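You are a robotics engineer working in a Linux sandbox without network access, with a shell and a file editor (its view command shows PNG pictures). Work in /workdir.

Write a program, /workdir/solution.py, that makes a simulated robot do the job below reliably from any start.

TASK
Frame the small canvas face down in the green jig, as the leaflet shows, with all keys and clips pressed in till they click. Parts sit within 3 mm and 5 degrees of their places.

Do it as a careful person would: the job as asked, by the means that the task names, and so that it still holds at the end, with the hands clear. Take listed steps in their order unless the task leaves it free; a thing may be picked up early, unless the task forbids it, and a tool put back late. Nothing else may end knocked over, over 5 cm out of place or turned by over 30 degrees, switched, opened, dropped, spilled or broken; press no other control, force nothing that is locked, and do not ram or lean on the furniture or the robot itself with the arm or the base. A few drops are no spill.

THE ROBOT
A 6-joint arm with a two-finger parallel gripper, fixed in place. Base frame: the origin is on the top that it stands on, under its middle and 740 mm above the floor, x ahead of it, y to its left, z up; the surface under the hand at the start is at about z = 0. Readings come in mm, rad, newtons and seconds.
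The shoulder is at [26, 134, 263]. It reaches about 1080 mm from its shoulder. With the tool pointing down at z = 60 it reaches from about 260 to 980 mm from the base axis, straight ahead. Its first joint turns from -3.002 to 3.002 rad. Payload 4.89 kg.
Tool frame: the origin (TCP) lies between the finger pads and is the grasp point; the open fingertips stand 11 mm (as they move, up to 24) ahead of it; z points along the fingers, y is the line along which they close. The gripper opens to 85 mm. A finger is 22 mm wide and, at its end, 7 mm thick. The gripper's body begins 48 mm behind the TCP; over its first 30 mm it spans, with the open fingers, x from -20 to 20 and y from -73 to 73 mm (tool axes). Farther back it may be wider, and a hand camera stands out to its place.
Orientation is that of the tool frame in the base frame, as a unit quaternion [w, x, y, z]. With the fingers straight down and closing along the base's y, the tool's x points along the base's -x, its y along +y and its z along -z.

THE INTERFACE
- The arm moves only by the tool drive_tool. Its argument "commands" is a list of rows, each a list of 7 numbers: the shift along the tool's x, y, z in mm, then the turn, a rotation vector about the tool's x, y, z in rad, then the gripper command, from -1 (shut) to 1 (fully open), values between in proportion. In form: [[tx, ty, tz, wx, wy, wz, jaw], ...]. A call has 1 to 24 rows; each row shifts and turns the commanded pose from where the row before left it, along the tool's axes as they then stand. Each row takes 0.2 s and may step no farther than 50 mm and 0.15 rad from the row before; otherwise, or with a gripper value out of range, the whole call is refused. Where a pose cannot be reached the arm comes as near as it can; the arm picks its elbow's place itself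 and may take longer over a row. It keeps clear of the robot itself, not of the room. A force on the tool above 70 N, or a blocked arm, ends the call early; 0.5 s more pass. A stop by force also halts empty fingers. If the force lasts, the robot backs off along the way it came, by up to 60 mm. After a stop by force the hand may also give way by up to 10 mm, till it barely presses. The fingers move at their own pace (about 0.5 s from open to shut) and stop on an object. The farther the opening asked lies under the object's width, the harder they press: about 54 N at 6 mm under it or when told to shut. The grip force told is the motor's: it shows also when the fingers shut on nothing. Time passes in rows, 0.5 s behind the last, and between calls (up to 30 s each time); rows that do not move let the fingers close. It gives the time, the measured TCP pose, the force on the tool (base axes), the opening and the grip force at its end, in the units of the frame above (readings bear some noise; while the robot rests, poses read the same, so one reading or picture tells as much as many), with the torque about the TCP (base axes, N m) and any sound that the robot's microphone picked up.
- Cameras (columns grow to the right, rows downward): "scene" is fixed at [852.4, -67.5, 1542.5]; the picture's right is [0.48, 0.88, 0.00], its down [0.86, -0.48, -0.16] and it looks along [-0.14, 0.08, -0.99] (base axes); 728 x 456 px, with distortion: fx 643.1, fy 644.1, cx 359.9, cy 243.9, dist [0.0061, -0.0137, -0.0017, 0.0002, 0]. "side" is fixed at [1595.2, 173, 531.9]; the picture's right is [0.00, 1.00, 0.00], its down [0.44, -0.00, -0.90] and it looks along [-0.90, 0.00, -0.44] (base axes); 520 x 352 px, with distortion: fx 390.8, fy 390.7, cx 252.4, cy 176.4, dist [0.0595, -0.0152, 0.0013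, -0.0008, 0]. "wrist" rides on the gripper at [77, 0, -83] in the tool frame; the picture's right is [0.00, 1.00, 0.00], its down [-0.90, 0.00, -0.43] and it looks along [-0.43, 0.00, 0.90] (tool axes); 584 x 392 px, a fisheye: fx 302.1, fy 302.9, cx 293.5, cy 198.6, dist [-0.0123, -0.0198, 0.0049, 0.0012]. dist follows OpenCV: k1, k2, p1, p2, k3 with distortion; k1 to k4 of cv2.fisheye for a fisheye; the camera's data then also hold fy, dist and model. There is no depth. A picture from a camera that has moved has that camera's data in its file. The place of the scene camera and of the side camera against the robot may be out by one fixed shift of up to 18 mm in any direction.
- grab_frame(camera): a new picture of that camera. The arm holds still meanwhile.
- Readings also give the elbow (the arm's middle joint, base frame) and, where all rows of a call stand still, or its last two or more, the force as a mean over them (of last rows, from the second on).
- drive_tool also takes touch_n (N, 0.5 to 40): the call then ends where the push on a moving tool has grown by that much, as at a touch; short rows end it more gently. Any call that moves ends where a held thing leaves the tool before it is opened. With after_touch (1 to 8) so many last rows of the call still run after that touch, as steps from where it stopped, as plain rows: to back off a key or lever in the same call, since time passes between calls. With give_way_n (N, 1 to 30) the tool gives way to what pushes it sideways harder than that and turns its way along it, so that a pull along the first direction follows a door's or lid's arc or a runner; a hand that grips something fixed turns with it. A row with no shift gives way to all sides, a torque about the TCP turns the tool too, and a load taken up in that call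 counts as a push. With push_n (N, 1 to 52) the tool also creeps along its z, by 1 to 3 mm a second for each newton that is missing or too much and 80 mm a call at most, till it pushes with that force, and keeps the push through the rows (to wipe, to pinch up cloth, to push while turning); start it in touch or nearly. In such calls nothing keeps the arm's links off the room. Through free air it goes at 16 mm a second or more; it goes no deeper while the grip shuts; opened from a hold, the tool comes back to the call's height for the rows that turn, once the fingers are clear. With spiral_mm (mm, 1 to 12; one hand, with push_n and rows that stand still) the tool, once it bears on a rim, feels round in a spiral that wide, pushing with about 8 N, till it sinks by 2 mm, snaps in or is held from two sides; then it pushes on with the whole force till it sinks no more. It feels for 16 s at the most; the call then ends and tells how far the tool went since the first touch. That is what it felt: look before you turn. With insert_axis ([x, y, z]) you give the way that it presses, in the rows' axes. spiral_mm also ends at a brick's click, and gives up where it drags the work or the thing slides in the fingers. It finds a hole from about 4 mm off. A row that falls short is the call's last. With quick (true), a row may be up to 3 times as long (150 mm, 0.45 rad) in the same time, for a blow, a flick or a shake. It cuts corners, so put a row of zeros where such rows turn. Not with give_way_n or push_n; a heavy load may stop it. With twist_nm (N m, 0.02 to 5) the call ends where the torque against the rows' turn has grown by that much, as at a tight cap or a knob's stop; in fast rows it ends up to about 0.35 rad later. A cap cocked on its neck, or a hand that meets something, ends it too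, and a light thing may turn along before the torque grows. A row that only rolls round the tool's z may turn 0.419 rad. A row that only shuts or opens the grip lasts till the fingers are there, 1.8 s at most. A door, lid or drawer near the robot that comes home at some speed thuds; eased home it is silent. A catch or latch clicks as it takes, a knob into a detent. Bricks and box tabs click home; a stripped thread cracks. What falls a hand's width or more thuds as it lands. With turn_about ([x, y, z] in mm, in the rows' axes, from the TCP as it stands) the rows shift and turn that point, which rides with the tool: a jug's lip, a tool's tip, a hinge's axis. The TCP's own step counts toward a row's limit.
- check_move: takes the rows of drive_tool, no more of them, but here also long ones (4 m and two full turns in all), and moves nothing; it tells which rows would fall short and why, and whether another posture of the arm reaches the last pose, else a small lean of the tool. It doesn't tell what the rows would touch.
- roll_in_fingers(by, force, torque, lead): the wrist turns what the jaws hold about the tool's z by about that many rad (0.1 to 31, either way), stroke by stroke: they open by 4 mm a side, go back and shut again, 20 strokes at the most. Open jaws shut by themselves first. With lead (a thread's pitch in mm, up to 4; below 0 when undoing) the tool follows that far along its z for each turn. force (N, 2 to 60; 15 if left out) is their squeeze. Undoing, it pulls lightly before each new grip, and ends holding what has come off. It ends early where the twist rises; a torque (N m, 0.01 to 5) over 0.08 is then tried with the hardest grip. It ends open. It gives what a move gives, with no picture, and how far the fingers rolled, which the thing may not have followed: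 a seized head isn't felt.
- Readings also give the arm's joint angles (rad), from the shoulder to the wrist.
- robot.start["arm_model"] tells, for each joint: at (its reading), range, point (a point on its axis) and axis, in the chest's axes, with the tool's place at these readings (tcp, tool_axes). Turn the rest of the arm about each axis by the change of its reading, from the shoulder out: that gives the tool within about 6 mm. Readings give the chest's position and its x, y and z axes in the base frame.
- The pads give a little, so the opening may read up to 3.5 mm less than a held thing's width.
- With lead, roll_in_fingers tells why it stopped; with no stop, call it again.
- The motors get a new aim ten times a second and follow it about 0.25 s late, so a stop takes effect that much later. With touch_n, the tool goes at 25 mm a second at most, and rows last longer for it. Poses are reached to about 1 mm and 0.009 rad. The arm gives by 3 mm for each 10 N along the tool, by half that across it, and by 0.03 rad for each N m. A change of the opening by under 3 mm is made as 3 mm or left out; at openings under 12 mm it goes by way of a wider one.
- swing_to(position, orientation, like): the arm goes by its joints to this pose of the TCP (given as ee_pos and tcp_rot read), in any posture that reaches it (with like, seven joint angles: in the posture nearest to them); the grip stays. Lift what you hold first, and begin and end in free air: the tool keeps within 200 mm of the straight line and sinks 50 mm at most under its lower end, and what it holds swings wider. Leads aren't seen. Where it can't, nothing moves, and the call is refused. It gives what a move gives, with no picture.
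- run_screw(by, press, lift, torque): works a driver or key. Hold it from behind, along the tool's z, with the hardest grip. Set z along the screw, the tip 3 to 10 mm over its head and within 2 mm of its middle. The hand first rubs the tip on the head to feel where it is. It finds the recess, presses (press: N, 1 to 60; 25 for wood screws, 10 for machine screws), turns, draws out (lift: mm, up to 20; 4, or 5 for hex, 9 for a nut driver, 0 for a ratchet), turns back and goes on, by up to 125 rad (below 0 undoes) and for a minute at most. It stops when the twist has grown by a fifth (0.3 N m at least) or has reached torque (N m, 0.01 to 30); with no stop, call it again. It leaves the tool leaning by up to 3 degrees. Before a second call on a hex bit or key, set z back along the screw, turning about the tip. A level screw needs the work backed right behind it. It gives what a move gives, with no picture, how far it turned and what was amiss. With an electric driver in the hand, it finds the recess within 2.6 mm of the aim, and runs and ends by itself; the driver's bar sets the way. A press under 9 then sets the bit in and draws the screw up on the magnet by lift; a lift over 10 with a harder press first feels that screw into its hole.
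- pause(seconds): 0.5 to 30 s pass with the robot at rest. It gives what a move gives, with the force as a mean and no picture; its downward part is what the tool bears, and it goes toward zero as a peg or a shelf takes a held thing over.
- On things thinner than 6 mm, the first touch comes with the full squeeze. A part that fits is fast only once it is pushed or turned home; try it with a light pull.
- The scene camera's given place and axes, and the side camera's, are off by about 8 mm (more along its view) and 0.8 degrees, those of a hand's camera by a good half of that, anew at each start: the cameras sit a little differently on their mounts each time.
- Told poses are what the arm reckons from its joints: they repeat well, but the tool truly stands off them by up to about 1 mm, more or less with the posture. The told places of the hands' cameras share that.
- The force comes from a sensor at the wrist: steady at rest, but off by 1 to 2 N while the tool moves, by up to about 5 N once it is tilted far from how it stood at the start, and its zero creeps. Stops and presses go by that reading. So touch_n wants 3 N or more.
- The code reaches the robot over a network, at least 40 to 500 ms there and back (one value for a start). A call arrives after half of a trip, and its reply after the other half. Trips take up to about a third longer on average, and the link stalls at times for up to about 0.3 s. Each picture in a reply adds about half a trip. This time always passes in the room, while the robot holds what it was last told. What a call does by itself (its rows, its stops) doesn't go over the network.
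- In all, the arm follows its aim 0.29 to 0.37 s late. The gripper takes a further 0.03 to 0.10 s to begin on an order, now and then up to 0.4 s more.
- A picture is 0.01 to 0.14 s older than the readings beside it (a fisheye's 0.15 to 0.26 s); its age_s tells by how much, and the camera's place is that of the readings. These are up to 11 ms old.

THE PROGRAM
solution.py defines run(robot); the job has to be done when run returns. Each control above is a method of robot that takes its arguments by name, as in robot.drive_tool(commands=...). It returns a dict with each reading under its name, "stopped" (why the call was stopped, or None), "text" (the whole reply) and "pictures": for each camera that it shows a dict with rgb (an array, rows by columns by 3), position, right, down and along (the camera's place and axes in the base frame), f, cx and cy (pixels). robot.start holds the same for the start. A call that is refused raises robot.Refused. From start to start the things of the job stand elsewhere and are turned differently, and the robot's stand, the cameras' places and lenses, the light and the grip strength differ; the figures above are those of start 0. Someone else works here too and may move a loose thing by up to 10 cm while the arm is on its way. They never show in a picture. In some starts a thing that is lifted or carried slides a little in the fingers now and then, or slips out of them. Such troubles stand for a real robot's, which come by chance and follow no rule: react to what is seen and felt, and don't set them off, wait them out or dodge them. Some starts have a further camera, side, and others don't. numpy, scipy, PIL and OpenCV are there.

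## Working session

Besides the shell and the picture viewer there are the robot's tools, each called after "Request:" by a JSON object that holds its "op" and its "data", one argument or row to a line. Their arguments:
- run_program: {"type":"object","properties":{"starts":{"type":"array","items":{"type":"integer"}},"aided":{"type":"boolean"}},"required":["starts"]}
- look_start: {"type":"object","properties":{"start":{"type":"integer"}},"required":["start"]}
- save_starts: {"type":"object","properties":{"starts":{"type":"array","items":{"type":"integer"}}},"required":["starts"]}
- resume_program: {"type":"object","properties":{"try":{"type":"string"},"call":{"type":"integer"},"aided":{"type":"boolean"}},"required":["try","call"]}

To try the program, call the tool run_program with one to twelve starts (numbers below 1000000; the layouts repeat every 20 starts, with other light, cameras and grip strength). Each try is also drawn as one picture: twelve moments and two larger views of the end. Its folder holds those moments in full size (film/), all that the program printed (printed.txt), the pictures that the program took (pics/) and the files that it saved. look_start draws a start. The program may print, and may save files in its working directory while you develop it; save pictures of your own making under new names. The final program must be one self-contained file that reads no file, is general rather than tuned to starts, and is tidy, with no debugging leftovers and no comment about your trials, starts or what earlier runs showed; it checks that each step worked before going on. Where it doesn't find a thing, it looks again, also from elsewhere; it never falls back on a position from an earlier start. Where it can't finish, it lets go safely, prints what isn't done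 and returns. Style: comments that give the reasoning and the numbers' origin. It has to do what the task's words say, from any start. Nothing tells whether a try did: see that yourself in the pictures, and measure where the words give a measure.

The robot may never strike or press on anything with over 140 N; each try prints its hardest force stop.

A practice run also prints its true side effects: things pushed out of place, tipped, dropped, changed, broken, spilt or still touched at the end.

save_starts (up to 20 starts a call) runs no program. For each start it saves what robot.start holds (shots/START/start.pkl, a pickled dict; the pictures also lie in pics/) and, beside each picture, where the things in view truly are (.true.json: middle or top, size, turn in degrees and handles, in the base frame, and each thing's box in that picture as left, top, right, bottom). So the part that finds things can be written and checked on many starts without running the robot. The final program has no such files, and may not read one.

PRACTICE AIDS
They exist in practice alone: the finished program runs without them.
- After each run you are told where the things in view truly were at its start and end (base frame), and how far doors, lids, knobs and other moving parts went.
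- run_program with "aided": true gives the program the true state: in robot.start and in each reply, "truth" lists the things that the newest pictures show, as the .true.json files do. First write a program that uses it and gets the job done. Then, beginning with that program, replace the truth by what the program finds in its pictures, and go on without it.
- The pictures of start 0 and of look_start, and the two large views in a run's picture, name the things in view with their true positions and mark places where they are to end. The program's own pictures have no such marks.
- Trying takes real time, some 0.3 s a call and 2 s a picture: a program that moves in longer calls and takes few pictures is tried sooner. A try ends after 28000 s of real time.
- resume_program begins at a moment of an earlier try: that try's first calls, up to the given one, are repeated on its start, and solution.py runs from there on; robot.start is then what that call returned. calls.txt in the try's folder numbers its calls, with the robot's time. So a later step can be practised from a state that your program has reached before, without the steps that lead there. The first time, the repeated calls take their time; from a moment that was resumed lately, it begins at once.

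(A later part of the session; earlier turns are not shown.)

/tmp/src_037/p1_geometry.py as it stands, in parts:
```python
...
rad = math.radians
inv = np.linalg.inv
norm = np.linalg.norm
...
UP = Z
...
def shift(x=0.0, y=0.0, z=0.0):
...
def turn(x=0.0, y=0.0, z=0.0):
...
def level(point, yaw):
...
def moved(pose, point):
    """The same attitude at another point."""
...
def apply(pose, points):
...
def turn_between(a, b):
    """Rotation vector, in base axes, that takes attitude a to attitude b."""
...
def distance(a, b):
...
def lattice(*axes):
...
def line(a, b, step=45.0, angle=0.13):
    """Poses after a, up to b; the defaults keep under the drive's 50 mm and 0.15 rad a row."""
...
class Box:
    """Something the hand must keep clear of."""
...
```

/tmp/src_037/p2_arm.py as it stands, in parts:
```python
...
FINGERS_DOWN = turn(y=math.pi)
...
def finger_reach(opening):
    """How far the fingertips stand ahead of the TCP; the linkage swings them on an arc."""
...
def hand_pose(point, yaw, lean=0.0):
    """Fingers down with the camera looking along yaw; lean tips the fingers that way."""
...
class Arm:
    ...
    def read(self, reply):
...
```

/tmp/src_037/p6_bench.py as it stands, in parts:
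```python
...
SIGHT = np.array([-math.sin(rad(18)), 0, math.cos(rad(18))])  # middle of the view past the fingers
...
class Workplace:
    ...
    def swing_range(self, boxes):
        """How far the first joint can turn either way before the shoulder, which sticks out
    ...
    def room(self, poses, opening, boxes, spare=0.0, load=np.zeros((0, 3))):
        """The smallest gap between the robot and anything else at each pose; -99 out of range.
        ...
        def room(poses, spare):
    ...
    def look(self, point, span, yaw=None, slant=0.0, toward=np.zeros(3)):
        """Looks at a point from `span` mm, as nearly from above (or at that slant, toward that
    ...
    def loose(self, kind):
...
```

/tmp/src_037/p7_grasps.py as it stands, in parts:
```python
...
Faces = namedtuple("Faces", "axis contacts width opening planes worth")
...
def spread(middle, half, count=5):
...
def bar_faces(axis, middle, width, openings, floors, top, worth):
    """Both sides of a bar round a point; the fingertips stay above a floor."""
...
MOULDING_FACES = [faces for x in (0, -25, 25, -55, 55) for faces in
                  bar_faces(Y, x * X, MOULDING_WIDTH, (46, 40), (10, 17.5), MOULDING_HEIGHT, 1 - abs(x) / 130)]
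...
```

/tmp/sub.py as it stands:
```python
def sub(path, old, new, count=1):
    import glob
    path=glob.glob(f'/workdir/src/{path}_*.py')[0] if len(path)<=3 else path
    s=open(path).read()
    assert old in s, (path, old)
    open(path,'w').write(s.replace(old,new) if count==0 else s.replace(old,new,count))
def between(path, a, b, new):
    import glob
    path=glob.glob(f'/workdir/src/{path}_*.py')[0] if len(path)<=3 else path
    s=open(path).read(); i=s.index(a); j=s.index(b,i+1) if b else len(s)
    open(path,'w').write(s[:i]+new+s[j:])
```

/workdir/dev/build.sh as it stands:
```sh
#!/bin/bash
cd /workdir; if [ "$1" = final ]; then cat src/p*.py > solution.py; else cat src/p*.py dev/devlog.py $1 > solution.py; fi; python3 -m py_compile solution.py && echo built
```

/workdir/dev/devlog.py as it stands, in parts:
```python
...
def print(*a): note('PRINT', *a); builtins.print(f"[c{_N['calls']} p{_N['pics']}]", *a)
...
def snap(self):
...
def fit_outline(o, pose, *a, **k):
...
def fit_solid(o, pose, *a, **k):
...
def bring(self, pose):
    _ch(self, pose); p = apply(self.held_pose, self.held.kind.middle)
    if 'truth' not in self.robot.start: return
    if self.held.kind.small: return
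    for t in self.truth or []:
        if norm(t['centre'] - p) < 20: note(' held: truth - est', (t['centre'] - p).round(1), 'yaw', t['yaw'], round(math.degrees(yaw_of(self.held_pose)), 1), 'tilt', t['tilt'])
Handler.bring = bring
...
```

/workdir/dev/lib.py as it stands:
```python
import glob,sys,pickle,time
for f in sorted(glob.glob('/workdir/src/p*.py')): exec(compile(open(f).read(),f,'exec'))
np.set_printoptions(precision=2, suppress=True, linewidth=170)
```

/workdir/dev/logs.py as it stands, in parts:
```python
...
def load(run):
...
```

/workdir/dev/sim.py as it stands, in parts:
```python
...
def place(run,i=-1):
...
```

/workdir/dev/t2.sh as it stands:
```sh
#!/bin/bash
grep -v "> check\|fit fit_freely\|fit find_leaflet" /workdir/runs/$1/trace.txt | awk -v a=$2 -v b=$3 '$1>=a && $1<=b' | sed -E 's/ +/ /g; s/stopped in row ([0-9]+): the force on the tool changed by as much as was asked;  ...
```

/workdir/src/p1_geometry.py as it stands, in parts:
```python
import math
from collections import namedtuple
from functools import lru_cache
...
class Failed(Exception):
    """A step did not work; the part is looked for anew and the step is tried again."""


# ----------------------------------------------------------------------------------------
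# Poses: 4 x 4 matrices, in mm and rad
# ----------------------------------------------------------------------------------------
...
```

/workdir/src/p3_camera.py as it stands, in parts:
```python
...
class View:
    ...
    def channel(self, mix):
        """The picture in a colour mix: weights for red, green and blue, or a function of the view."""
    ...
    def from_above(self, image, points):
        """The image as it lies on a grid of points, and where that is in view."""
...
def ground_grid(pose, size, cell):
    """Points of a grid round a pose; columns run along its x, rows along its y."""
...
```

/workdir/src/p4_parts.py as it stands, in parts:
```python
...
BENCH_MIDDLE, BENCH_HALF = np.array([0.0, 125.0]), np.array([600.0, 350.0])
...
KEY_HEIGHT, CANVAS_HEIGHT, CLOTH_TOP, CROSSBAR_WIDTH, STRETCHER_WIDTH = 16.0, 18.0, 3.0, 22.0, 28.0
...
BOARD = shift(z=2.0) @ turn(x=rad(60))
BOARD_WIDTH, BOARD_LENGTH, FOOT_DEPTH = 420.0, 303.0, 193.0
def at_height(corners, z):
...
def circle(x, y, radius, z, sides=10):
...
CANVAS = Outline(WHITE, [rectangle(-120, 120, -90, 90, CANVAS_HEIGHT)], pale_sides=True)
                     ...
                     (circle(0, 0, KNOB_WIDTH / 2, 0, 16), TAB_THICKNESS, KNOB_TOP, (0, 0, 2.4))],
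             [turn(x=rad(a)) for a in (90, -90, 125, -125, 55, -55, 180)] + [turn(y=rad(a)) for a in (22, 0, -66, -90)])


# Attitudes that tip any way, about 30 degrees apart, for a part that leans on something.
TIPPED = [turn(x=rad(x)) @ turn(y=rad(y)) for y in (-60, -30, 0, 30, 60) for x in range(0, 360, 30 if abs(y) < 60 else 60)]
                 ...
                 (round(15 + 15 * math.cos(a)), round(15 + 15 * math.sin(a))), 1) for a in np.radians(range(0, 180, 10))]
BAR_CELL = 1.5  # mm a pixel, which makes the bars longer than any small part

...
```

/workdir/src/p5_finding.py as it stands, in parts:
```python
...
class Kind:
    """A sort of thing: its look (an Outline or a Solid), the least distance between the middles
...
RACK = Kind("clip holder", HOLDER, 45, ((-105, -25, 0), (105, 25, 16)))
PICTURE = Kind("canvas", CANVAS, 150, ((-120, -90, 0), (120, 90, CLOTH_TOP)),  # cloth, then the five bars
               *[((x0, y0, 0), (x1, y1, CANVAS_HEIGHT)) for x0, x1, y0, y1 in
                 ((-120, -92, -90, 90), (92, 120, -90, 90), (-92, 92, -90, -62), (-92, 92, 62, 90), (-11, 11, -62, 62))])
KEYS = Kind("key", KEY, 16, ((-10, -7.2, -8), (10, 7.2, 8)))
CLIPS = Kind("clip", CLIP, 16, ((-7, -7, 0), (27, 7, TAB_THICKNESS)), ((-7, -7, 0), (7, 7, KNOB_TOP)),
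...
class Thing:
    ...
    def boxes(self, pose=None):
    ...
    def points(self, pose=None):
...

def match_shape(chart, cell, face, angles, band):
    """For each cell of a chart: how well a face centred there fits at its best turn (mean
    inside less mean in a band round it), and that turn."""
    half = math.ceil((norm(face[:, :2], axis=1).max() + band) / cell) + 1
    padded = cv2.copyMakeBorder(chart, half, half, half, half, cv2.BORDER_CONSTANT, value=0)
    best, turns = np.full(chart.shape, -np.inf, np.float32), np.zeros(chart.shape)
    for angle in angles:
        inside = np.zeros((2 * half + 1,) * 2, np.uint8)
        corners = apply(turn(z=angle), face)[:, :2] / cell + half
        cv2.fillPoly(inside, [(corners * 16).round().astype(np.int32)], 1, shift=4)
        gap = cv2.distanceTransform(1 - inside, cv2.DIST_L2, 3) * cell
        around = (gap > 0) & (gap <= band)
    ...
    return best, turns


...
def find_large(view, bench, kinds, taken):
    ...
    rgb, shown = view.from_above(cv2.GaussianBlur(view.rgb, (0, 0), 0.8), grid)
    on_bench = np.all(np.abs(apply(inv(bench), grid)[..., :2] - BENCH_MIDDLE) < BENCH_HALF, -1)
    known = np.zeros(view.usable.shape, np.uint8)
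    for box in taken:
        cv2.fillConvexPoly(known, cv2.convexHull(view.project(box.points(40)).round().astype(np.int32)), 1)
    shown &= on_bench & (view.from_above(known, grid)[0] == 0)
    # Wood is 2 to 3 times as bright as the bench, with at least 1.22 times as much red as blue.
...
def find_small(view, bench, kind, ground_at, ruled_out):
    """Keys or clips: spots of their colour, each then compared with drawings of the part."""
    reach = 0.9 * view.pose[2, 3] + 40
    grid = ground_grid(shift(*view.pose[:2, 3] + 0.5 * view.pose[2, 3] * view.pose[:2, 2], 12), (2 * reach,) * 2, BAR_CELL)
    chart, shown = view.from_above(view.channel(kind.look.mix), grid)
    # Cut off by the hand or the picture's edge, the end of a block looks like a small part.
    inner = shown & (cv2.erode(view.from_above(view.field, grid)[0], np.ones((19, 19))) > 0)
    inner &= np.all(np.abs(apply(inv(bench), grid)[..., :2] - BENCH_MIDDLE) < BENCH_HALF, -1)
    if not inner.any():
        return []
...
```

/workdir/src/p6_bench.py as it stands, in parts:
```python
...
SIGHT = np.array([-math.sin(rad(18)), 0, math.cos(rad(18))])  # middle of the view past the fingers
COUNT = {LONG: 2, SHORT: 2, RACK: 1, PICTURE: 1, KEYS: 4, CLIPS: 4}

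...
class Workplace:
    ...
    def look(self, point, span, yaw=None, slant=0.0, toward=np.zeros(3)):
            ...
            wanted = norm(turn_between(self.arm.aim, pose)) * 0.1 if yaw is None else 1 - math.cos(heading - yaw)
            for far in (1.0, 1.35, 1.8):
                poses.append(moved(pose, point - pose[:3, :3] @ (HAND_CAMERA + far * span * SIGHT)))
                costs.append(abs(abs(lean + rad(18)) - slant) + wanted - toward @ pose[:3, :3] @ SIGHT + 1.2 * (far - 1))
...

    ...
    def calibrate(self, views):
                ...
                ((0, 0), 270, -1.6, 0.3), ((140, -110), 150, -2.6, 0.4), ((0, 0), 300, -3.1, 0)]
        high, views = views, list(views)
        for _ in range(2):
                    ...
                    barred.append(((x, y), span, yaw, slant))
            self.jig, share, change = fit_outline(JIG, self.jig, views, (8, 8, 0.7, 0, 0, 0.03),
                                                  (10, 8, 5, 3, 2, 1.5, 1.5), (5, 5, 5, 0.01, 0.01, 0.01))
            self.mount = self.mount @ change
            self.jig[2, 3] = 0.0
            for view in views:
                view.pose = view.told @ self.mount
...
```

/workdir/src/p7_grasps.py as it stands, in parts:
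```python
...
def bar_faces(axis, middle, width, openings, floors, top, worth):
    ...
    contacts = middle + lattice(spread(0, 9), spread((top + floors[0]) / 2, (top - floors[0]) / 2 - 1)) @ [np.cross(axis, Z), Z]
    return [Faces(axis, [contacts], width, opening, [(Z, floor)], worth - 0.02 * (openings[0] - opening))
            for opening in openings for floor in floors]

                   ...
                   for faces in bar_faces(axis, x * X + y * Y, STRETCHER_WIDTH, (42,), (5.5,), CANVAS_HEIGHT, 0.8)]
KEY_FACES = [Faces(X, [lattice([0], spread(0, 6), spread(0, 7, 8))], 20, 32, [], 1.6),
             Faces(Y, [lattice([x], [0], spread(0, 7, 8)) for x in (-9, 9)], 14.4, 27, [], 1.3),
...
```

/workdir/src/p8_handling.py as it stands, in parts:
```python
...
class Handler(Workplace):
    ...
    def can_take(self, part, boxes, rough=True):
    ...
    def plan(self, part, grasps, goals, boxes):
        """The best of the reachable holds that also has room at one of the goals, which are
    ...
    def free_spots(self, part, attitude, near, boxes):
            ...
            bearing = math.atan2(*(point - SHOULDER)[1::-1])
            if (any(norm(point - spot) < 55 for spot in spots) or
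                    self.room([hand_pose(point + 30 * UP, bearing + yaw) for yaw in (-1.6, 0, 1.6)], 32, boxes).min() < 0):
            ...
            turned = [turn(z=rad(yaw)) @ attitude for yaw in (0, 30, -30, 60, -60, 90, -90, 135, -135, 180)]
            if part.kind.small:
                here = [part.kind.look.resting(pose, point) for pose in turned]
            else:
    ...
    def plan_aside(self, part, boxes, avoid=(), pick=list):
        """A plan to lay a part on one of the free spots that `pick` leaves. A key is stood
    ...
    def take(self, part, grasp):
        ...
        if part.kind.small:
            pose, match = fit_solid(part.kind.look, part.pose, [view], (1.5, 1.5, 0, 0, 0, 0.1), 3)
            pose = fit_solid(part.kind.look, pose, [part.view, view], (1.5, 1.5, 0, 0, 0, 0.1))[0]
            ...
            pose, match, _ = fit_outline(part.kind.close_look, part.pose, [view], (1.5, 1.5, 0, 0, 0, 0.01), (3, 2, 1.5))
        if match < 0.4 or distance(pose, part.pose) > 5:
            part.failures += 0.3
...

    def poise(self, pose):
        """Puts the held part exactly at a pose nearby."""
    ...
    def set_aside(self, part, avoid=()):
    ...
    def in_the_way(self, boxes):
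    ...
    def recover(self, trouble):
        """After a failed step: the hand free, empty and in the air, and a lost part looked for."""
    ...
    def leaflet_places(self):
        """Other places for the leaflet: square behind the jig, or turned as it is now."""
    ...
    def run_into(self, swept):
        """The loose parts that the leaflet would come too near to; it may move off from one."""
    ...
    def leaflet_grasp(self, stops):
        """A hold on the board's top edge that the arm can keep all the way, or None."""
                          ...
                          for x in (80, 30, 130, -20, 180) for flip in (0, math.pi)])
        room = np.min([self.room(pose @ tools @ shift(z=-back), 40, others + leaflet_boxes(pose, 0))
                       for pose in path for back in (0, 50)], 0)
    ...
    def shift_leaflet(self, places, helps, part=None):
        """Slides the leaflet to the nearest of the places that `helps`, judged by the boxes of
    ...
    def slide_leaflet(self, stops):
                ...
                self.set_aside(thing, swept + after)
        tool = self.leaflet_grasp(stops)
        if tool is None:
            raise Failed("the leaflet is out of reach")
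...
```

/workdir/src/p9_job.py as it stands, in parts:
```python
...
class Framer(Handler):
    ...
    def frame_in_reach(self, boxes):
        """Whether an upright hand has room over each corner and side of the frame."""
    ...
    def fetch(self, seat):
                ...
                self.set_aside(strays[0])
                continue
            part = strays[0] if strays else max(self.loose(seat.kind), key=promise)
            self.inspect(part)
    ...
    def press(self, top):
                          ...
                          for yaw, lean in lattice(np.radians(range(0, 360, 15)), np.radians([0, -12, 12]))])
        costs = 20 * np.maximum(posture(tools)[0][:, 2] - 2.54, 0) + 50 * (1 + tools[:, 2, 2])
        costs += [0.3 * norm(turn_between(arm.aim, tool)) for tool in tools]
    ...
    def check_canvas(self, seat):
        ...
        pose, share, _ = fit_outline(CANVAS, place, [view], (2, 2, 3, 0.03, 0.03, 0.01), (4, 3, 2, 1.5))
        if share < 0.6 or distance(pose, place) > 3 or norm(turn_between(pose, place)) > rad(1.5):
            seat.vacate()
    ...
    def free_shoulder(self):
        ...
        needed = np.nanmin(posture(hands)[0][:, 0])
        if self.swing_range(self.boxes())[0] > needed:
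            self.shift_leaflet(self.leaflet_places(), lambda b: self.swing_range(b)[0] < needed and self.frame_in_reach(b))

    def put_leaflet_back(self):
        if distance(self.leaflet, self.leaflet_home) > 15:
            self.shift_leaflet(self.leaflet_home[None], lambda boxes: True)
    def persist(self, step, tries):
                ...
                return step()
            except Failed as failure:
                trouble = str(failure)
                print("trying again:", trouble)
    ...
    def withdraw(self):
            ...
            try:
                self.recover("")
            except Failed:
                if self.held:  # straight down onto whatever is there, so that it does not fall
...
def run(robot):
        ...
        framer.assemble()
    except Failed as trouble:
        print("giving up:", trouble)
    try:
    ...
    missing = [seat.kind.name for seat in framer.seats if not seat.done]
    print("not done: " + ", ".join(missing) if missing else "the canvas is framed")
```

```bash
cd /workdir; cat > /tmp/e21.py <<'EOF'
exec(open('/tmp/sub.py').read())
sub('p6','(8, 8, 0.7, 0, 0, 0.03)','(8, 8, 0, 0, 0, 0.03)')
sub('p6','''            self.jig[2, 3] = 0.0
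''','')
sub('p9','''        if share < 0.6 or distance(pose, place) > 3 or norm(turn_between(pose, place)) > rad(1.5):''','''        off = pose[:3, 3] - place[:3, 3]
        if share < 0.6 or norm(off[:2]) > 3 or off[2] > 3 or norm(turn_between(pose, place)) > rad(1.5):''')
EOF
python3 /tmp/e21.py; for a in "36 900 935" "43 935 985" "52 462 500" "52 822 850" "41 650 700" "41 820 850" "47 575 625" "38 90 135"; do set -- $a; echo "== $1"; dev/t2.sh 037_start$1 $2 $3 | grep -v "check_frame\|recover\|TOUCH" | sed -E 's/ F \[.*\] w/ w/' | cut -c1-110; done
```

```text
== 36
905 p87 > snap [345.1 536. 72.3] [-3.9 -7.4 25.3]
906 p87 = True 0.2999 w 0.0
906 p87 fill <seat clip [-136. -0.]>
910 p88 search_near 
915 p89 PRINT trying again: a clip was not where it had been
915 p89 fill <seat clip [-136. -0.]>
919 p90 search_near 
923 p91 PRINT trying again: a clip was not where it had been
923 p91 fill <seat clip [-136. -0.]>
932 p93 fit size_up 0.92 [ 0.3 0. -0.1 -0. -0.2 0. ]
932 p93 take <clip [378. 305. 7.] m0.86 f0> <g o26 w0.77>
== 43
949 p98 PRINT trying again: a clip was not where it had been
949 p98 fill <seat clip [-136. -0.]>
958 p100 PRINT trying again: a clip was not where it had been
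958 p100 fill <seat clip [-136. -0.]>
967 p102 PRINT trying again: a clip was not where it had been
967 p102 fill <seat clip [-136. -0.]>
983 p106 make_way <clip [196. 330. 7.] m0.93 f0> <seat clip [-136. -0.]>
983 p106 shift_leaflet <clip [196. 330. 7.] m0.93 f0>
== 52
465 p55 fit check_canvas 1.00 [-0.2 -0.2 -0.3 -0.2 0. -0.4]
465 p55 fill <seat clip [ 0. 106.]>
469 p56 take <clip [285. 319. 7.] m0.93 f0> <g o26 w0.77>
474 p57 fit take 0.05 [-0.2 0. 1.7 0. -4.6 0. ]
474 p57 fit take 0.48 [ 0.2 0. -1.6 -0. 4.6 -0. ]
474 p57 PRINT trying again: a clip was not where it had been
474 p57 fill <seat clip [ 0. 106.]>
478 p58 search_near 
483 p59 PRINT trying again: a clip was not where it had been
483 p59 fill <seat clip [ 0. 106.]>
487 p60 take <clip [ 43. 219. 7.] m0.94 f0> <g o16 w1.21>
492 p61 fit take 0.86 [-0.6 0. -0.2 0. -0.8 0. ]
492 p61 fit take 0.89 [ 0.3 0. 0.1 0. 0.5 -0. ]
492 p61 close_on <clip [ 43. 219. 7.] m0.94 f0> <g o16 w1.21>
499 p61 = [ 34.3 224.4 7. ]/-40.7 w 1.6
499 p61 set_down [ 35.7 209.1 7. ]/-70.6
== 52
829 p87 > snap [345.3 535.9 71.6] [-2.6 -4.6 18.3]
830 p87 = True -0.400 w 0.0
830 p87 fill <seat clip [-136. -0.]>
835 p88 PRINT trying again: a clip was not where it had been
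835 p88 fill <seat clip [-136. -0.]>
== 41
651 p68 take <clip [221. 131. 7.] m0.95 f0> <g o26 w0.71>
656 p69 fit take 0.96 [-0.3 0. -0.5 -0. 0. -0. ]
656 p69 fit take 0.95 [ 0.1 0. 0.3 0. -0.5 0. ]
656 p69 close_on <clip [221. 131. 7.] m0.95 f0> <g o26 w0.71>
670 p69 PRINT trying again: the jaws did not close on a clip as they should
670 p69 fill <seat clip [ 0. -106.]>
674 p70 take <clip [322. 268. 7.] m0.96 f0> <g o26 w0.65>
678 p71 fit take 0.96 [-0.2 -0. -0.2 0. 0.1 -0. ]
678 p71 fit take 0.95 [ 0.1 0. 0.2 0. -0.2 0. ]
678 p71 close_on <clip [322. 268. 7.] m0.96 f0> <g o26 w0.65>
682 p71 = [320.6 258. 7. ]/77.6 w 14.0
686 p72 fit stand_clip 1.00 [ 0.5 -0.5 0. 0. 0. 0. ]
686 p72 sink [ 0.4 -105.9 37. ]/15.0 13.0 1.5 
692 p72 = True [ 0.5 -105.8 38.8]/15.0 w 14.0
698 p73 tab 59.8 [0.23 0.1 ] [([677.0, 43.0, 38.0], 60.0, 0)]
698 p73 turn_clip <clip [ 9. -103. 38.] m0.95 f0> [ -0.5 -105.8 37. ]/90.0
700 p73 close_on <clip [ 9. -103. 38.] m0.95 f0> <g o26 w1.27>
== 41
826 p81 > snap [693.7 205.8 71.6] [-11.5 -2.1 33.5]
827 p81 = True -0.400 w 0.0
827 p81 fill <seat clip [-136. -0.]>
831 p82 search_near 
836 p83 PRINT trying again: a clip was not where it had been
836 p83 fill <seat clip [-136. -0.]>
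840 p84 take <clip [210. 78. 7.] m0.95 f0> <g o16 w1.21>
846 p85 fit take 0.89 [-0.3 0. -0.8 -0. -0.5 0. ]
846 p85 fit take 0.90 [ 0.1 0. 0.4 -0. 0.2 -0. ]
846 p85 close_on <clip [210. 78. 7.] m0.95 f0> <g o16 w1.21>
== 47
576 p61 fit check_canvas 1.00 [-0. 0.4 -0.9 -0.1 0. 0.1]
576 p61 fill <seat clip [ 0. 106.]>
580 p62 take <clip [344. 172. 27.] m0.94 f0> <g o26 w1.02>
586 p63 fit take 0.66 [ 1.8 0.5 0. 0. 0. -0.4]
586 p63 fit take 0.77 [-1.1 -0.3 0. -0. -0. 0.4]
586 p63 close_on <clip [344. 171. 27.] m0.94 f0> <g o26 w1.02>
594 p63 PRINT trying again: the jaws did not close on a clip as they should
594 p63 fill <seat clip [ 0. 106.]>
598 p64 take <clip [ 14. 196. 7.] m0.91 f0> <g o26 w0.77>
602 p65 fit take 0.94 [-0.4 0. 0.4 -0. 1.5 -0. ]
602 p65 fit take 0.93 [ 0.2 0. -0.2 0. -0.9 0. ]
602 p65 close_on <clip [ 14. 196. 7.] m0.91 f0> <g o26 w0.77>
610 p65 = [ 13.9 186. 7. ]/86.0 w 14.1
615 p66 fit stand_clip 1.00 [-0.5 0. 0. 0. 0. -0. ]
615 p66 sink [ -0.8 106.2 37. ]/-30.0 13.0 1.5 
621 p66 = True [ -1.2 106. 38.2]/-29.7 w 14.1
== 38
92 p17 set_aside <key [ 97. 161. 8.] m0.97 f0> 
96 p18 take <key [ 98. 161. 8.] m0.98 f0> <g o24 w0.37>
101 p19 fit take 0.98 [-0.3 -0.1 0. 0. 0. -0.3]
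101 p19 fit take 0.98 [0.2 0. 0. 0. 0. 0.4]
101 p19 close_on <key [ 98. 161. 8.] m0.98 f0> <g o24 w0.37>
108 p19 PRINT trying again: the fingers met something beside a key
108 p19 shift_leaflet 
113 p20 slide_leaflet 
113 p20 set_aside <key [226. 365. 8.] m0.98 f0> 
117 p21 take <key [226. 365. 8.] m0.99 f0> <g o32 w1.22>
122 p22 fit take 0.97 [ 0.3 0.5 0. 0. 0. -0.1]
122 p22 fit take 0.98 [-0.2 -0.3 0. 0. 0. 0. ]
122 p22 close_on <key [226. 365. 8.] m0.99 f0> <g o32 w1.22>
125 p22 = [225.8 365.2 8. ]/66.9 w 20.0
125 p22 set_down [360. 300. 8.]/157.1
135 p22 set_aside <key [ 98. 161. 8.] m0.98 f1> 
```

```bash
cd /workdir; awk 'length>120 {print FILENAME": "FNR": "length": "$0}' src/p*.py; python3 -m pyflakes --version 2>/dev/null; python3 -m pycodestyle --version 2>/dev/null; python3 -m flake8 --version 2>/dev/null
```

```text
src/p4_parts.py: 140: 123: TIPPED = [turn(x=rad(x)) @ turn(y=rad(y)) for y in (-60, -30, 0, 30, 60) for x in range(0, 360, 30 if abs(y) < 60 else 60)]
src/p4_parts.py: 142: 121:                  (round(15 + 15 * math.cos(a)), round(15 + 15 * math.sin(a))), 1) for a in np.radians(range(0, 180, 10))]
src/p4_parts.py: 162: 133:         image = cv2.remap(cv2.GaussianBlur(view.channel(solid.mix), (0, 0), 0.7), pixels.astype(np.float32), None, cv2.INTER_NEAREST)
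src/p5_finding.py: 28: 121:                  ((-120, -92, -90, 90), (92, 120, -90, 90), (-92, 92, -90, -62), (-92, 92, 62, 90), (-11, 11, -62, 62))])
src/p5_finding.py: 197: 123:     grid = ground_grid(shift(*view.pose[:2, 3] + 0.5 * view.pose[2, 3] * view.pose[:2, 2], 12), (2 * reach,) * 2, BAR_CELL)
src/p6_bench.py: 114: 125:         detours = [apply(self.jig, spot) for spot in ((0, 0, 0), (260, 40, 0), (0, -130, 0), (-230, -110, 0), (380, 200, 0))]
src/p6_bench.py: 175: 121:                 costs.append(abs(abs(lean + rad(18)) - slant) + wanted - toward @ pose[:3, :3] @ SIGHT + 1.2 * (far - 1))
src/p6_bench.py: 213: 133:             known += [(thing.point, 10) for thing in self.things if thing.view is view and thing.kind is KEYS and thing.match > 0.85]
src/p6_bench.py: 308: 121:         page = ground_grid(self.leaflet @ BOARD @ shift(y=BOARD_LENGTH / 2), (BOARD_WIDTH - 40, BOARD_LENGTH - 40), 10.0)
src/p6_bench.py: 320: 121:         plan = [((0, 0), 300, 0, 0), ((140, 110), 150, 0.8, 0.4), ((0, 0), 270, 1.6, 0.3), ((140, -110), 150, -0.6, 0.0),
src/p7_grasps.py: 20: 128:     contacts = middle + lattice(spread(0, 9), spread((top + floors[0]) / 2, (top - floors[0]) / 2 - 1)) @ [np.cross(axis, Z), Z]
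src/p7_grasps.py: 32: 121: STRETCHER_FACES = [faces for axis, x, y in [(X, -106, 0), (X, 106, 0)] + [(Y, *p) for p in lattice([-34, 34], [-76, 76])]
src/p8_handling.py: 70: 123:                     self.room([hand_pose(point + 30 * UP, bearing + yaw) for yaw in (-1.6, 0, 1.6)], 32, boxes).min() < 0):
src/p8_handling.py: 77: 122:                         if np.all(np.abs(apply(inv(self.jig), part.points(pose))[:, :2] - BENCH_MIDDLE) < BENCH_HALF - 20)
src/p8_handling.py: 157: 122:             least, most = np.interp(self.searched, [0, 8, 12, len(looks)], [0.75, 0.62, 0.6, 0.5]), 1 + self.searched // 8
src/p8_handling.py: 180: 121:             pose, match, _ = fit_outline(part.kind.close_look, part.pose, [view], (1.5, 1.5, 0, 0, 0, 0.01), (3, 2, 1.5))
src/p8_handling.py: 234: 121:         pose, share, _ = fit_outline(self.held.kind.close_look, self.held_pose, [self.snap()], leeway, (8, 5, 3, 2, 1.5))
src/p8_handling.py: 357: 122:         tools = np.array([BOARD @ shift(x, BOARD_LENGTH - 24 + finger_reach(3), -1.5) @ turn(x=math.pi / 2) @ turn(z=flip)
src/p8_handling.py: 399: 122:         hemmed = [thing for thing in self.in_the_way([Box(stops[-1], (-300, -80, 0), (300, 260, 50))]) if thing.kind.small
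src/p8_handling.py: 402: 122:             if thing.failures < 2 and thing.kind is not RACK and self.plan_aside(thing, self.boxes(thing), swept + after):
src/p9_job.py: 103: 124:             return min(part.best, 0.88) + 0.02 * part.sure - 0.06 * part.failures + (0.03 * (1 + plan.worth) if plan else 0)
src/p9_job.py: 224: 121:         tools = np.array([level(top, yaw) @ FINGERS_DOWN @ turn(x=lean) @ shift(y=-7 * np.sign(lean), z=-finger_reach(0))
src/p9_job.py: 336: 123:             self.shift_leaflet(self.leaflet_places(), lambda b: self.swing_range(b)[0] < needed and self.frame_in_reach(b))
```

```bash
cd /workdir; cat > /tmp/e22.py <<'EOF'
exec(open('/tmp/sub.py').read())
sub('p1','import math\n','''"""Frames the small canvas face down in the green jig.

The order is the leaflet's: long mouldings, short mouldings, four dovetail keys, the canvas,
four clips. Keys and clips are pressed till they click.

Everything is found with the hand camera, which is first calibrated on the jig's blocks. Each
part is looked at again just before it is taken, and checked by sight, feel or sound once it is
in. Holds and ways are planned against boxes round all that stands on the bench; where the
leaflet keeps the arm from a part it is slid aside, and slid back at the end. A step that fails
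raises Failed, the hand is made free, and the step begins anew with a fresh look.

Units are mm, rad and newtons; poses are in the robot's base frame unless a comment says otherwise.
"""

import math
''')
sub('p1','''    """A step did not work; the part is looked for anew and the step is tried again."""
''','''    """A step did not work; the part is looked for anew and the step is tried again."""


TROUBLES = (Failed, ValueError, cv2.error)  # a picture with nothing in it can upset a fit
''')
between('p4','TIPPED = ','BAR_CELL =','''TIPPED = [turn(x=rad(x)) @ turn(y=rad(y)) for y in (-60, -30, 0, 30, 60)
          for x in range(0, 360, 30 if abs(y) < 60 else 60)]
BARS = [cv2.line(np.zeros((31, 31), np.uint8), (15 - x, 15 - y), (15 + x, 15 + y), 1)
        for x, y in circle(0, 0, 15, 0, 36)[:18, :2].round().astype(int).tolist()]
''')
sub('p4','''-66, -90)])


# Attitudes''','''-66, -90)])
# Attitudes''')
sub('p4','''        image = cv2.remap(cv2.GaussianBlur(view.channel(solid.mix), (0, 0), 0.7), pixels.astype(np.float32), None, cv2.INTER_NEAREST)
''','''        image = cv2.GaussianBlur(view.channel(solid.mix), (0, 0), 0.7)
        image = cv2.remap(image, pixels.astype(np.float32), None, cv2.INTER_NEAREST)
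''')
between('p5','PICTURE = Kind(','KEYS = Kind','''STRETCHER = [(-120, -92, -90, 90), (92, 120, -90, 90), (-92, 92, -90, -62), (-92, 92, 62, 90), (-11, 11, -62, 62)]
PICTURE = Kind("canvas", CANVAS, 150, ((-120, -90, 0), (120, 90, CLOTH_TOP)),
               *[((x0, y0, 0), (x1, y1, CANVAS_HEIGHT)) for x0, x1, y0, y1 in STRETCHER])
''')
between('p5','    reach = 0.9 * view.pose[2, 3] + 40','    chart, shown = view.from_above(view.channel(kind','''    height = view.pose[2, 3]
    middle = view.pose[:2, 3] + 0.5 * height * view.pose[:2, 2]
    grid = ground_grid(shift(*middle, 12), (1.8 * height + 80,) * 2, BAR_CELL)
''')
sub('p6','''        detours = [apply(self.jig, spot) for spot in ((0, 0, 0), (260, 40, 0), (0, -130, 0), (-230, -110, 0), (380, 200, 0))]
''','''        detours = list(apply(self.jig, at_height(DETOURS, 0)))
''')
sub('p6','''COUNT = {''','''DETOURS = [(0, 0), (260, 40), (0, -130), (-230, -110), (380, 200)]  # round the leaflet, in the jig's axes
COUNT = {''')
sub('p6','''            for far in (1.0, 1.35, 1.8):
''','''            wanted += abs(abs(lean + rad(18)) - slant) - toward @ pose[:3, :3] @ SIGHT
            for far in (1.0, 1.35, 1.8):
''')
sub('p6','''costs.append(abs(abs(lean + rad(18)) - slant) + wanted - toward @ pose[:3, :3] @ SIGHT + 1.2 * (far - 1))''','''costs.append(wanted + 1.2 * (far - 1))''')
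sub('p6','''            known += [(thing.point, 10) for thing in self.things if thing.view is view and thing.kind is KEYS and thing.match > 0.85]
''','''            known += [(key.point, 10) for key in self.loose(KEYS) if key.view is view and key.match > 0.85]
''')
sub('p6','''        page = ground_grid(self.leaflet @ BOARD @ shift(y=BOARD_LENGTH / 2), (BOARD_WIDTH - 40, BOARD_LENGTH - 40), 10.0)
''','''        page = ground_grid(self.leaflet @ BOARD @ shift(y=BOARD_LENGTH / 2), (BOARD_WIDTH - 40, BOARD_LENGTH - 40), 10)
''')
between('p6','        plan = [((0, 0), 300, 0, 0)','        high, views','''        plan = [((0, 0), 300, 0, 0), ((140, 110), 150, 0.8, 0.4), ((0, 0), 270, 1.6, 0.3),  # spot, span, yaw, slant
                ((140, -110), 150, -0.6, 0), ((0, 0), 270, -1.6, 0.3), ((140, -110), 150, -2.6, 0.4),
                ((0, 0), 300, -3.1, 0)]
''')
between('p7','    contacts = middle + lattice(spread(0, 9)','    return [Faces(axis, [contacts], width','''    heights = np.linspace(floors[0] + 1, top - 1, 5)
    contacts = middle + lattice(spread(0, 9), heights) @ [np.cross(axis, Z), Z]
''')
between('p7','STRETCHER_FACES = ','KEY_FACES =','''STRETCHER_SPOTS = [(X, -106, 0), (X, 106, 0), (Y, -34, -76), (Y, -34, 76), (Y, 34, -76), (Y, 34, 76)]
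STRETCHER_FACES = [faces for axis, x, y in STRETCHER_SPOTS for faces in
                   bar_faces(axis, x * X + y * Y, STRETCHER_WIDTH, (42,), (5.5,), CANVAS_HEIGHT, 0.8)]
''')
between('p8','''            if (any(norm(point - spot) < 55''','''                continue
            turned''','''            hands = [hand_pose(point + 30 * UP, bearing + yaw) for yaw in (-1.6, 0, 1.6)]
            if any(norm(point - spot) < 55 for spot in spots) or self.room(hands, 32, boxes).min() < 0:
''')
sub('p8','''                        if np.all(np.abs(apply(inv(self.jig), part.points(pose))[:, :2] - BENCH_MIDDLE) < BENCH_HALF - 20)
''','''                        if on_bench(self.jig, part.points(pose), 20).all()
''')
sub('p5','''def match_shape(''','''def on_bench(jig, points, margin=0.0):
    return np.all(np.abs(apply(inv(jig), points)[..., :2] - BENCH_MIDDLE) < BENCH_HALF - margin, -1)


def match_shape(''')
sub('p5','''    on_bench = np.all(np.abs(apply(inv(bench), grid)[..., :2] - BENCH_MIDDLE) < BENCH_HALF, -1)
''','')
sub('p5','shown &= on_bench & (','shown &= on_bench(bench, grid) & (')
sub('p5','''    inner &= np.all(np.abs(apply(inv(bench), grid)[..., :2] - BENCH_MIDDLE) < BENCH_HALF, -1)
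''','''    inner &= on_bench(bench, grid)
''')
sub('p8','''            least, most = np.interp(self.searched, [0, 8, 12, len(looks)], [0.75, 0.62, 0.6, 0.5]), 1 + self.searched // 8
''','''            least = np.interp(self.searched, [0, 8, 12, len(looks)], [0.75, 0.62, 0.6, 0.5])
            most = 1 + self.searched // 8
''')
between('p8','''        if part.kind.small:
            pose, match = fit_solid(part.kind.look, part.pose, [view], (1.5''','''        if match < 0.4''','''        look = part.kind.close_look
        if part.kind.small:
            _, match = fit_solid(look, part.pose, [view], (1.5, 1.5, 0, 0, 0, 0.1), 3)
            pose, _ = fit_solid(look, _, [part.view, view], (1.5, 1.5, 0, 0, 0, 0.1))
        else:
            pose, match, _ = fit_outline(look, part.pose, [view], (1.5, 1.5, 0, 0, 0, 0.01), (3, 2, 1.5))
'''.replace("_, match = fit_solid","pose, match = fit_solid").replace("fit_solid(look, _,","fit_solid(look, pose,"))
between('p8','''        if self.held.kind.small:
            return
        closing''','''    def poise(''','''        kind, reckoned = self.held.kind, self.held_pose
        if kind.small:
            return
        closing = np.abs(self.grasp[:3, 1])
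        leeway = np.r_[np.interp(closing, [0, 1], [4, 1]), np.interp(closing, [0, 1], [0.004, 0.06])]
        pose, share, _ = fit_outline(kind.close_look, reckoned, [self.snap()], leeway, (8, 5, 3, 2, 1.5))
        # A moulding's place is told by its width in the picture, which is only good to 2 mm.
        if kind is not PICTURE and distance(pose, reckoned) < 2.5:
            pose = moved(pose, reckoned[:3, 3])
        if share > 0.6:
            self.grasp = inv(pose) @ self.arm.pose

''')
between('p8','''        tools = np.array([BOARD @ shift(x, BOARD_LENGTH''','''        room = np.min([self.room(pose @ tools''','''        edge = BOARD @ shift(0, BOARD_LENGTH - 24 + finger_reach(3), -1.5) @ turn(x=math.pi / 2)  # 24 mm of overlap
        tools = np.array([edge @ shift(x) @ turn(z=flip) for x in (80, 30, 130, -20, 180) for flip in (0, math.pi)])
''')
between('p8','''        hemmed = [thing''','''        tool = self.leaflet_grasp(stops)
        if tool is None''','''        near = self.in_the_way([Box(stops[-1], (-300, -80, 0), (300, 260, 50))])
        hemmed = [thing for thing in near if thing.kind.small
                  and not self.can_take(thing, self.boxes(thing, leaflet=False) + after, rough=False)]
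        for thing in dict.fromkeys(self.run_into(swept) + hemmed):
            movable = thing.failures < 2 and thing.kind is not RACK
            if movable and self.plan_aside(thing, self.boxes(thing), swept + after):
                self.set_aside(thing, swept + after)
''')
sub('p9','''            return min(part.best, 0.88) + 0.02 * part.sure - 0.06 * part.failures + (0.03 * (1 + plan.worth) if plan else 0)
''','''            ease = 0.03 * (1 + plan.worth) if plan else 0
            return min(part.best, 0.88) + 0.02 * part.sure - 0.06 * part.failures + ease
''')
between('p9','''        tools = np.array([level(top, yaw) @ FINGERS_DOWN''','''        costs = 20 *''','''        tools = np.array([hand_pose(top, yaw) @ turn(x=lean) @ shift(y=-7 * np.sign(lean), z=-finger_reach(0))
                          for yaw, lean in lattice(np.radians(range(0, 360, 15)), np.radians([0, -12, 12]))])
''')
between('p9','''        if self.swing_range(self.boxes())[0] > needed:''','''    def put_leaflet_back''','''        if self.swing_range(self.boxes())[0] > needed:
            self.shift_leaflet(self.leaflet_places(),
                               lambda boxes: self.swing_range(boxes)[0] < needed and self.frame_in_reach(boxes))

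''')
sub('p9','''            except Failed as failure:
                trouble = str(failure)''','''            except TROUBLES as failure:
                trouble = str(failure)''')
sub('p9','''    except Failed as trouble:
        print("giving up:", trouble)''','''    except TROUBLES as trouble:
        print("giving up:", trouble)''')
sub('p9','''    except Failed as trouble:
        print("the hand stays where it is:", trouble)''','''    except TROUBLES as trouble:
        print("the hand stays where it is:", trouble)''')
sub('p9','''                self.recover("")
            except Failed:''','''                self.recover("")
            except TROUBLES:''')
sub('p9','''"the canvas is framed")


''','''"the canvas is framed")
''')
s=open('/workdir/dev/devlog.py').read()
if not s.startswith('\n'): open('/workdir/dev/devlog.py','w').write('\n\n'+s)
EOF
python3 - <<'EOF'
exec(open('/workdir/dev/lib.py').read())
pickle.dump(dict(BARS=BARS,SF=[(f.axis,f.contacts) for f in STRETCHER_FACES+MOULDING_FACES]),open('/tmp/old.pkl','wb'))
EOF
python3 /tmp/e22.py; awk 'length>120 {print FILENAME": "FNR": "length": "$0}' src/p*.py; python3 - <<'EOF'
exec(open('/workdir/dev/lib.py').read())
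o=pickle.load(open('/tmp/old.pkl','rb'))
print([int(np.abs(a.astype(int)-b).sum()) for a,b in zip(BARS,o['BARS'])], all(np.allclose(f.axis,a) and np.allclose(f.contacts,c) for f,(a,c) in zip(STRETCHER_FACES+MOULDING_FACES,o['SF'])))
EOF
tail -c 300 src/p9*; dev/build.sh
```

```text
[0, 0, 0, 0, 0, 0, 28, 0, 0, 0, 0, 0, 0, 0, 0, 28, 0, 0] True
giving up:", trouble)
    try:
        framer.withdraw()
    except TROUBLES as trouble:
        print("the hand stays where it is:", trouble)
    missing = [seat.kind.name for seat in framer.seats if not seat.done]
    print("not done: " + ", ".join(missing) if missing else "the canvas is framed")
builtTraceback (most recent call last):
  File "/tmp/e22.py", line 154, in <module>
    sub('p9','''"the canvas is framed")
    ~~~^^^^^^^^^^^^^^^^^^^^^^^^^^^^^^^^
    
    
    
    
    ''','''"the canvas is framed")
    ^^^^^^^^^^^^^^^^^^^^^^^^^^^^^^
    ''')
    ^^^^
  File "<string>", line 5, in sub
AssertionError: ('/workdir/src/p9_job.py', '"the canvas is framed")\n\n\n')
```

```bash
cd /workdir; ls; ls runs | tail -5; wc -l src/* solution.py; cat dev/build.sh
```

```text
__pycache__
dev
pics
runs
shots
solution.py
src
start0
view
037_start41
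037_start43
037_start47
037_start48
037_start52
   122 src/p1_geometry.py
   223 src/p2_arm.py
   178 src/p3_camera.py
   265 src/p4_parts.py
   265 src/p5_finding.py
   345 src/p6_bench.py
   110 src/p7_grasps.py
   432 src/p8_handling.py
   403 src/p9_job.py
  2412 solution.py
  4755 total
#!/bin/bash
cd /workdir; if [ "$1" = final ]; then cat src/p*.py > solution.py; else cat src/p*.py dev/devlog.py $1 > solution.py; fi; python3 -m py_compile solution.py && echo built
```

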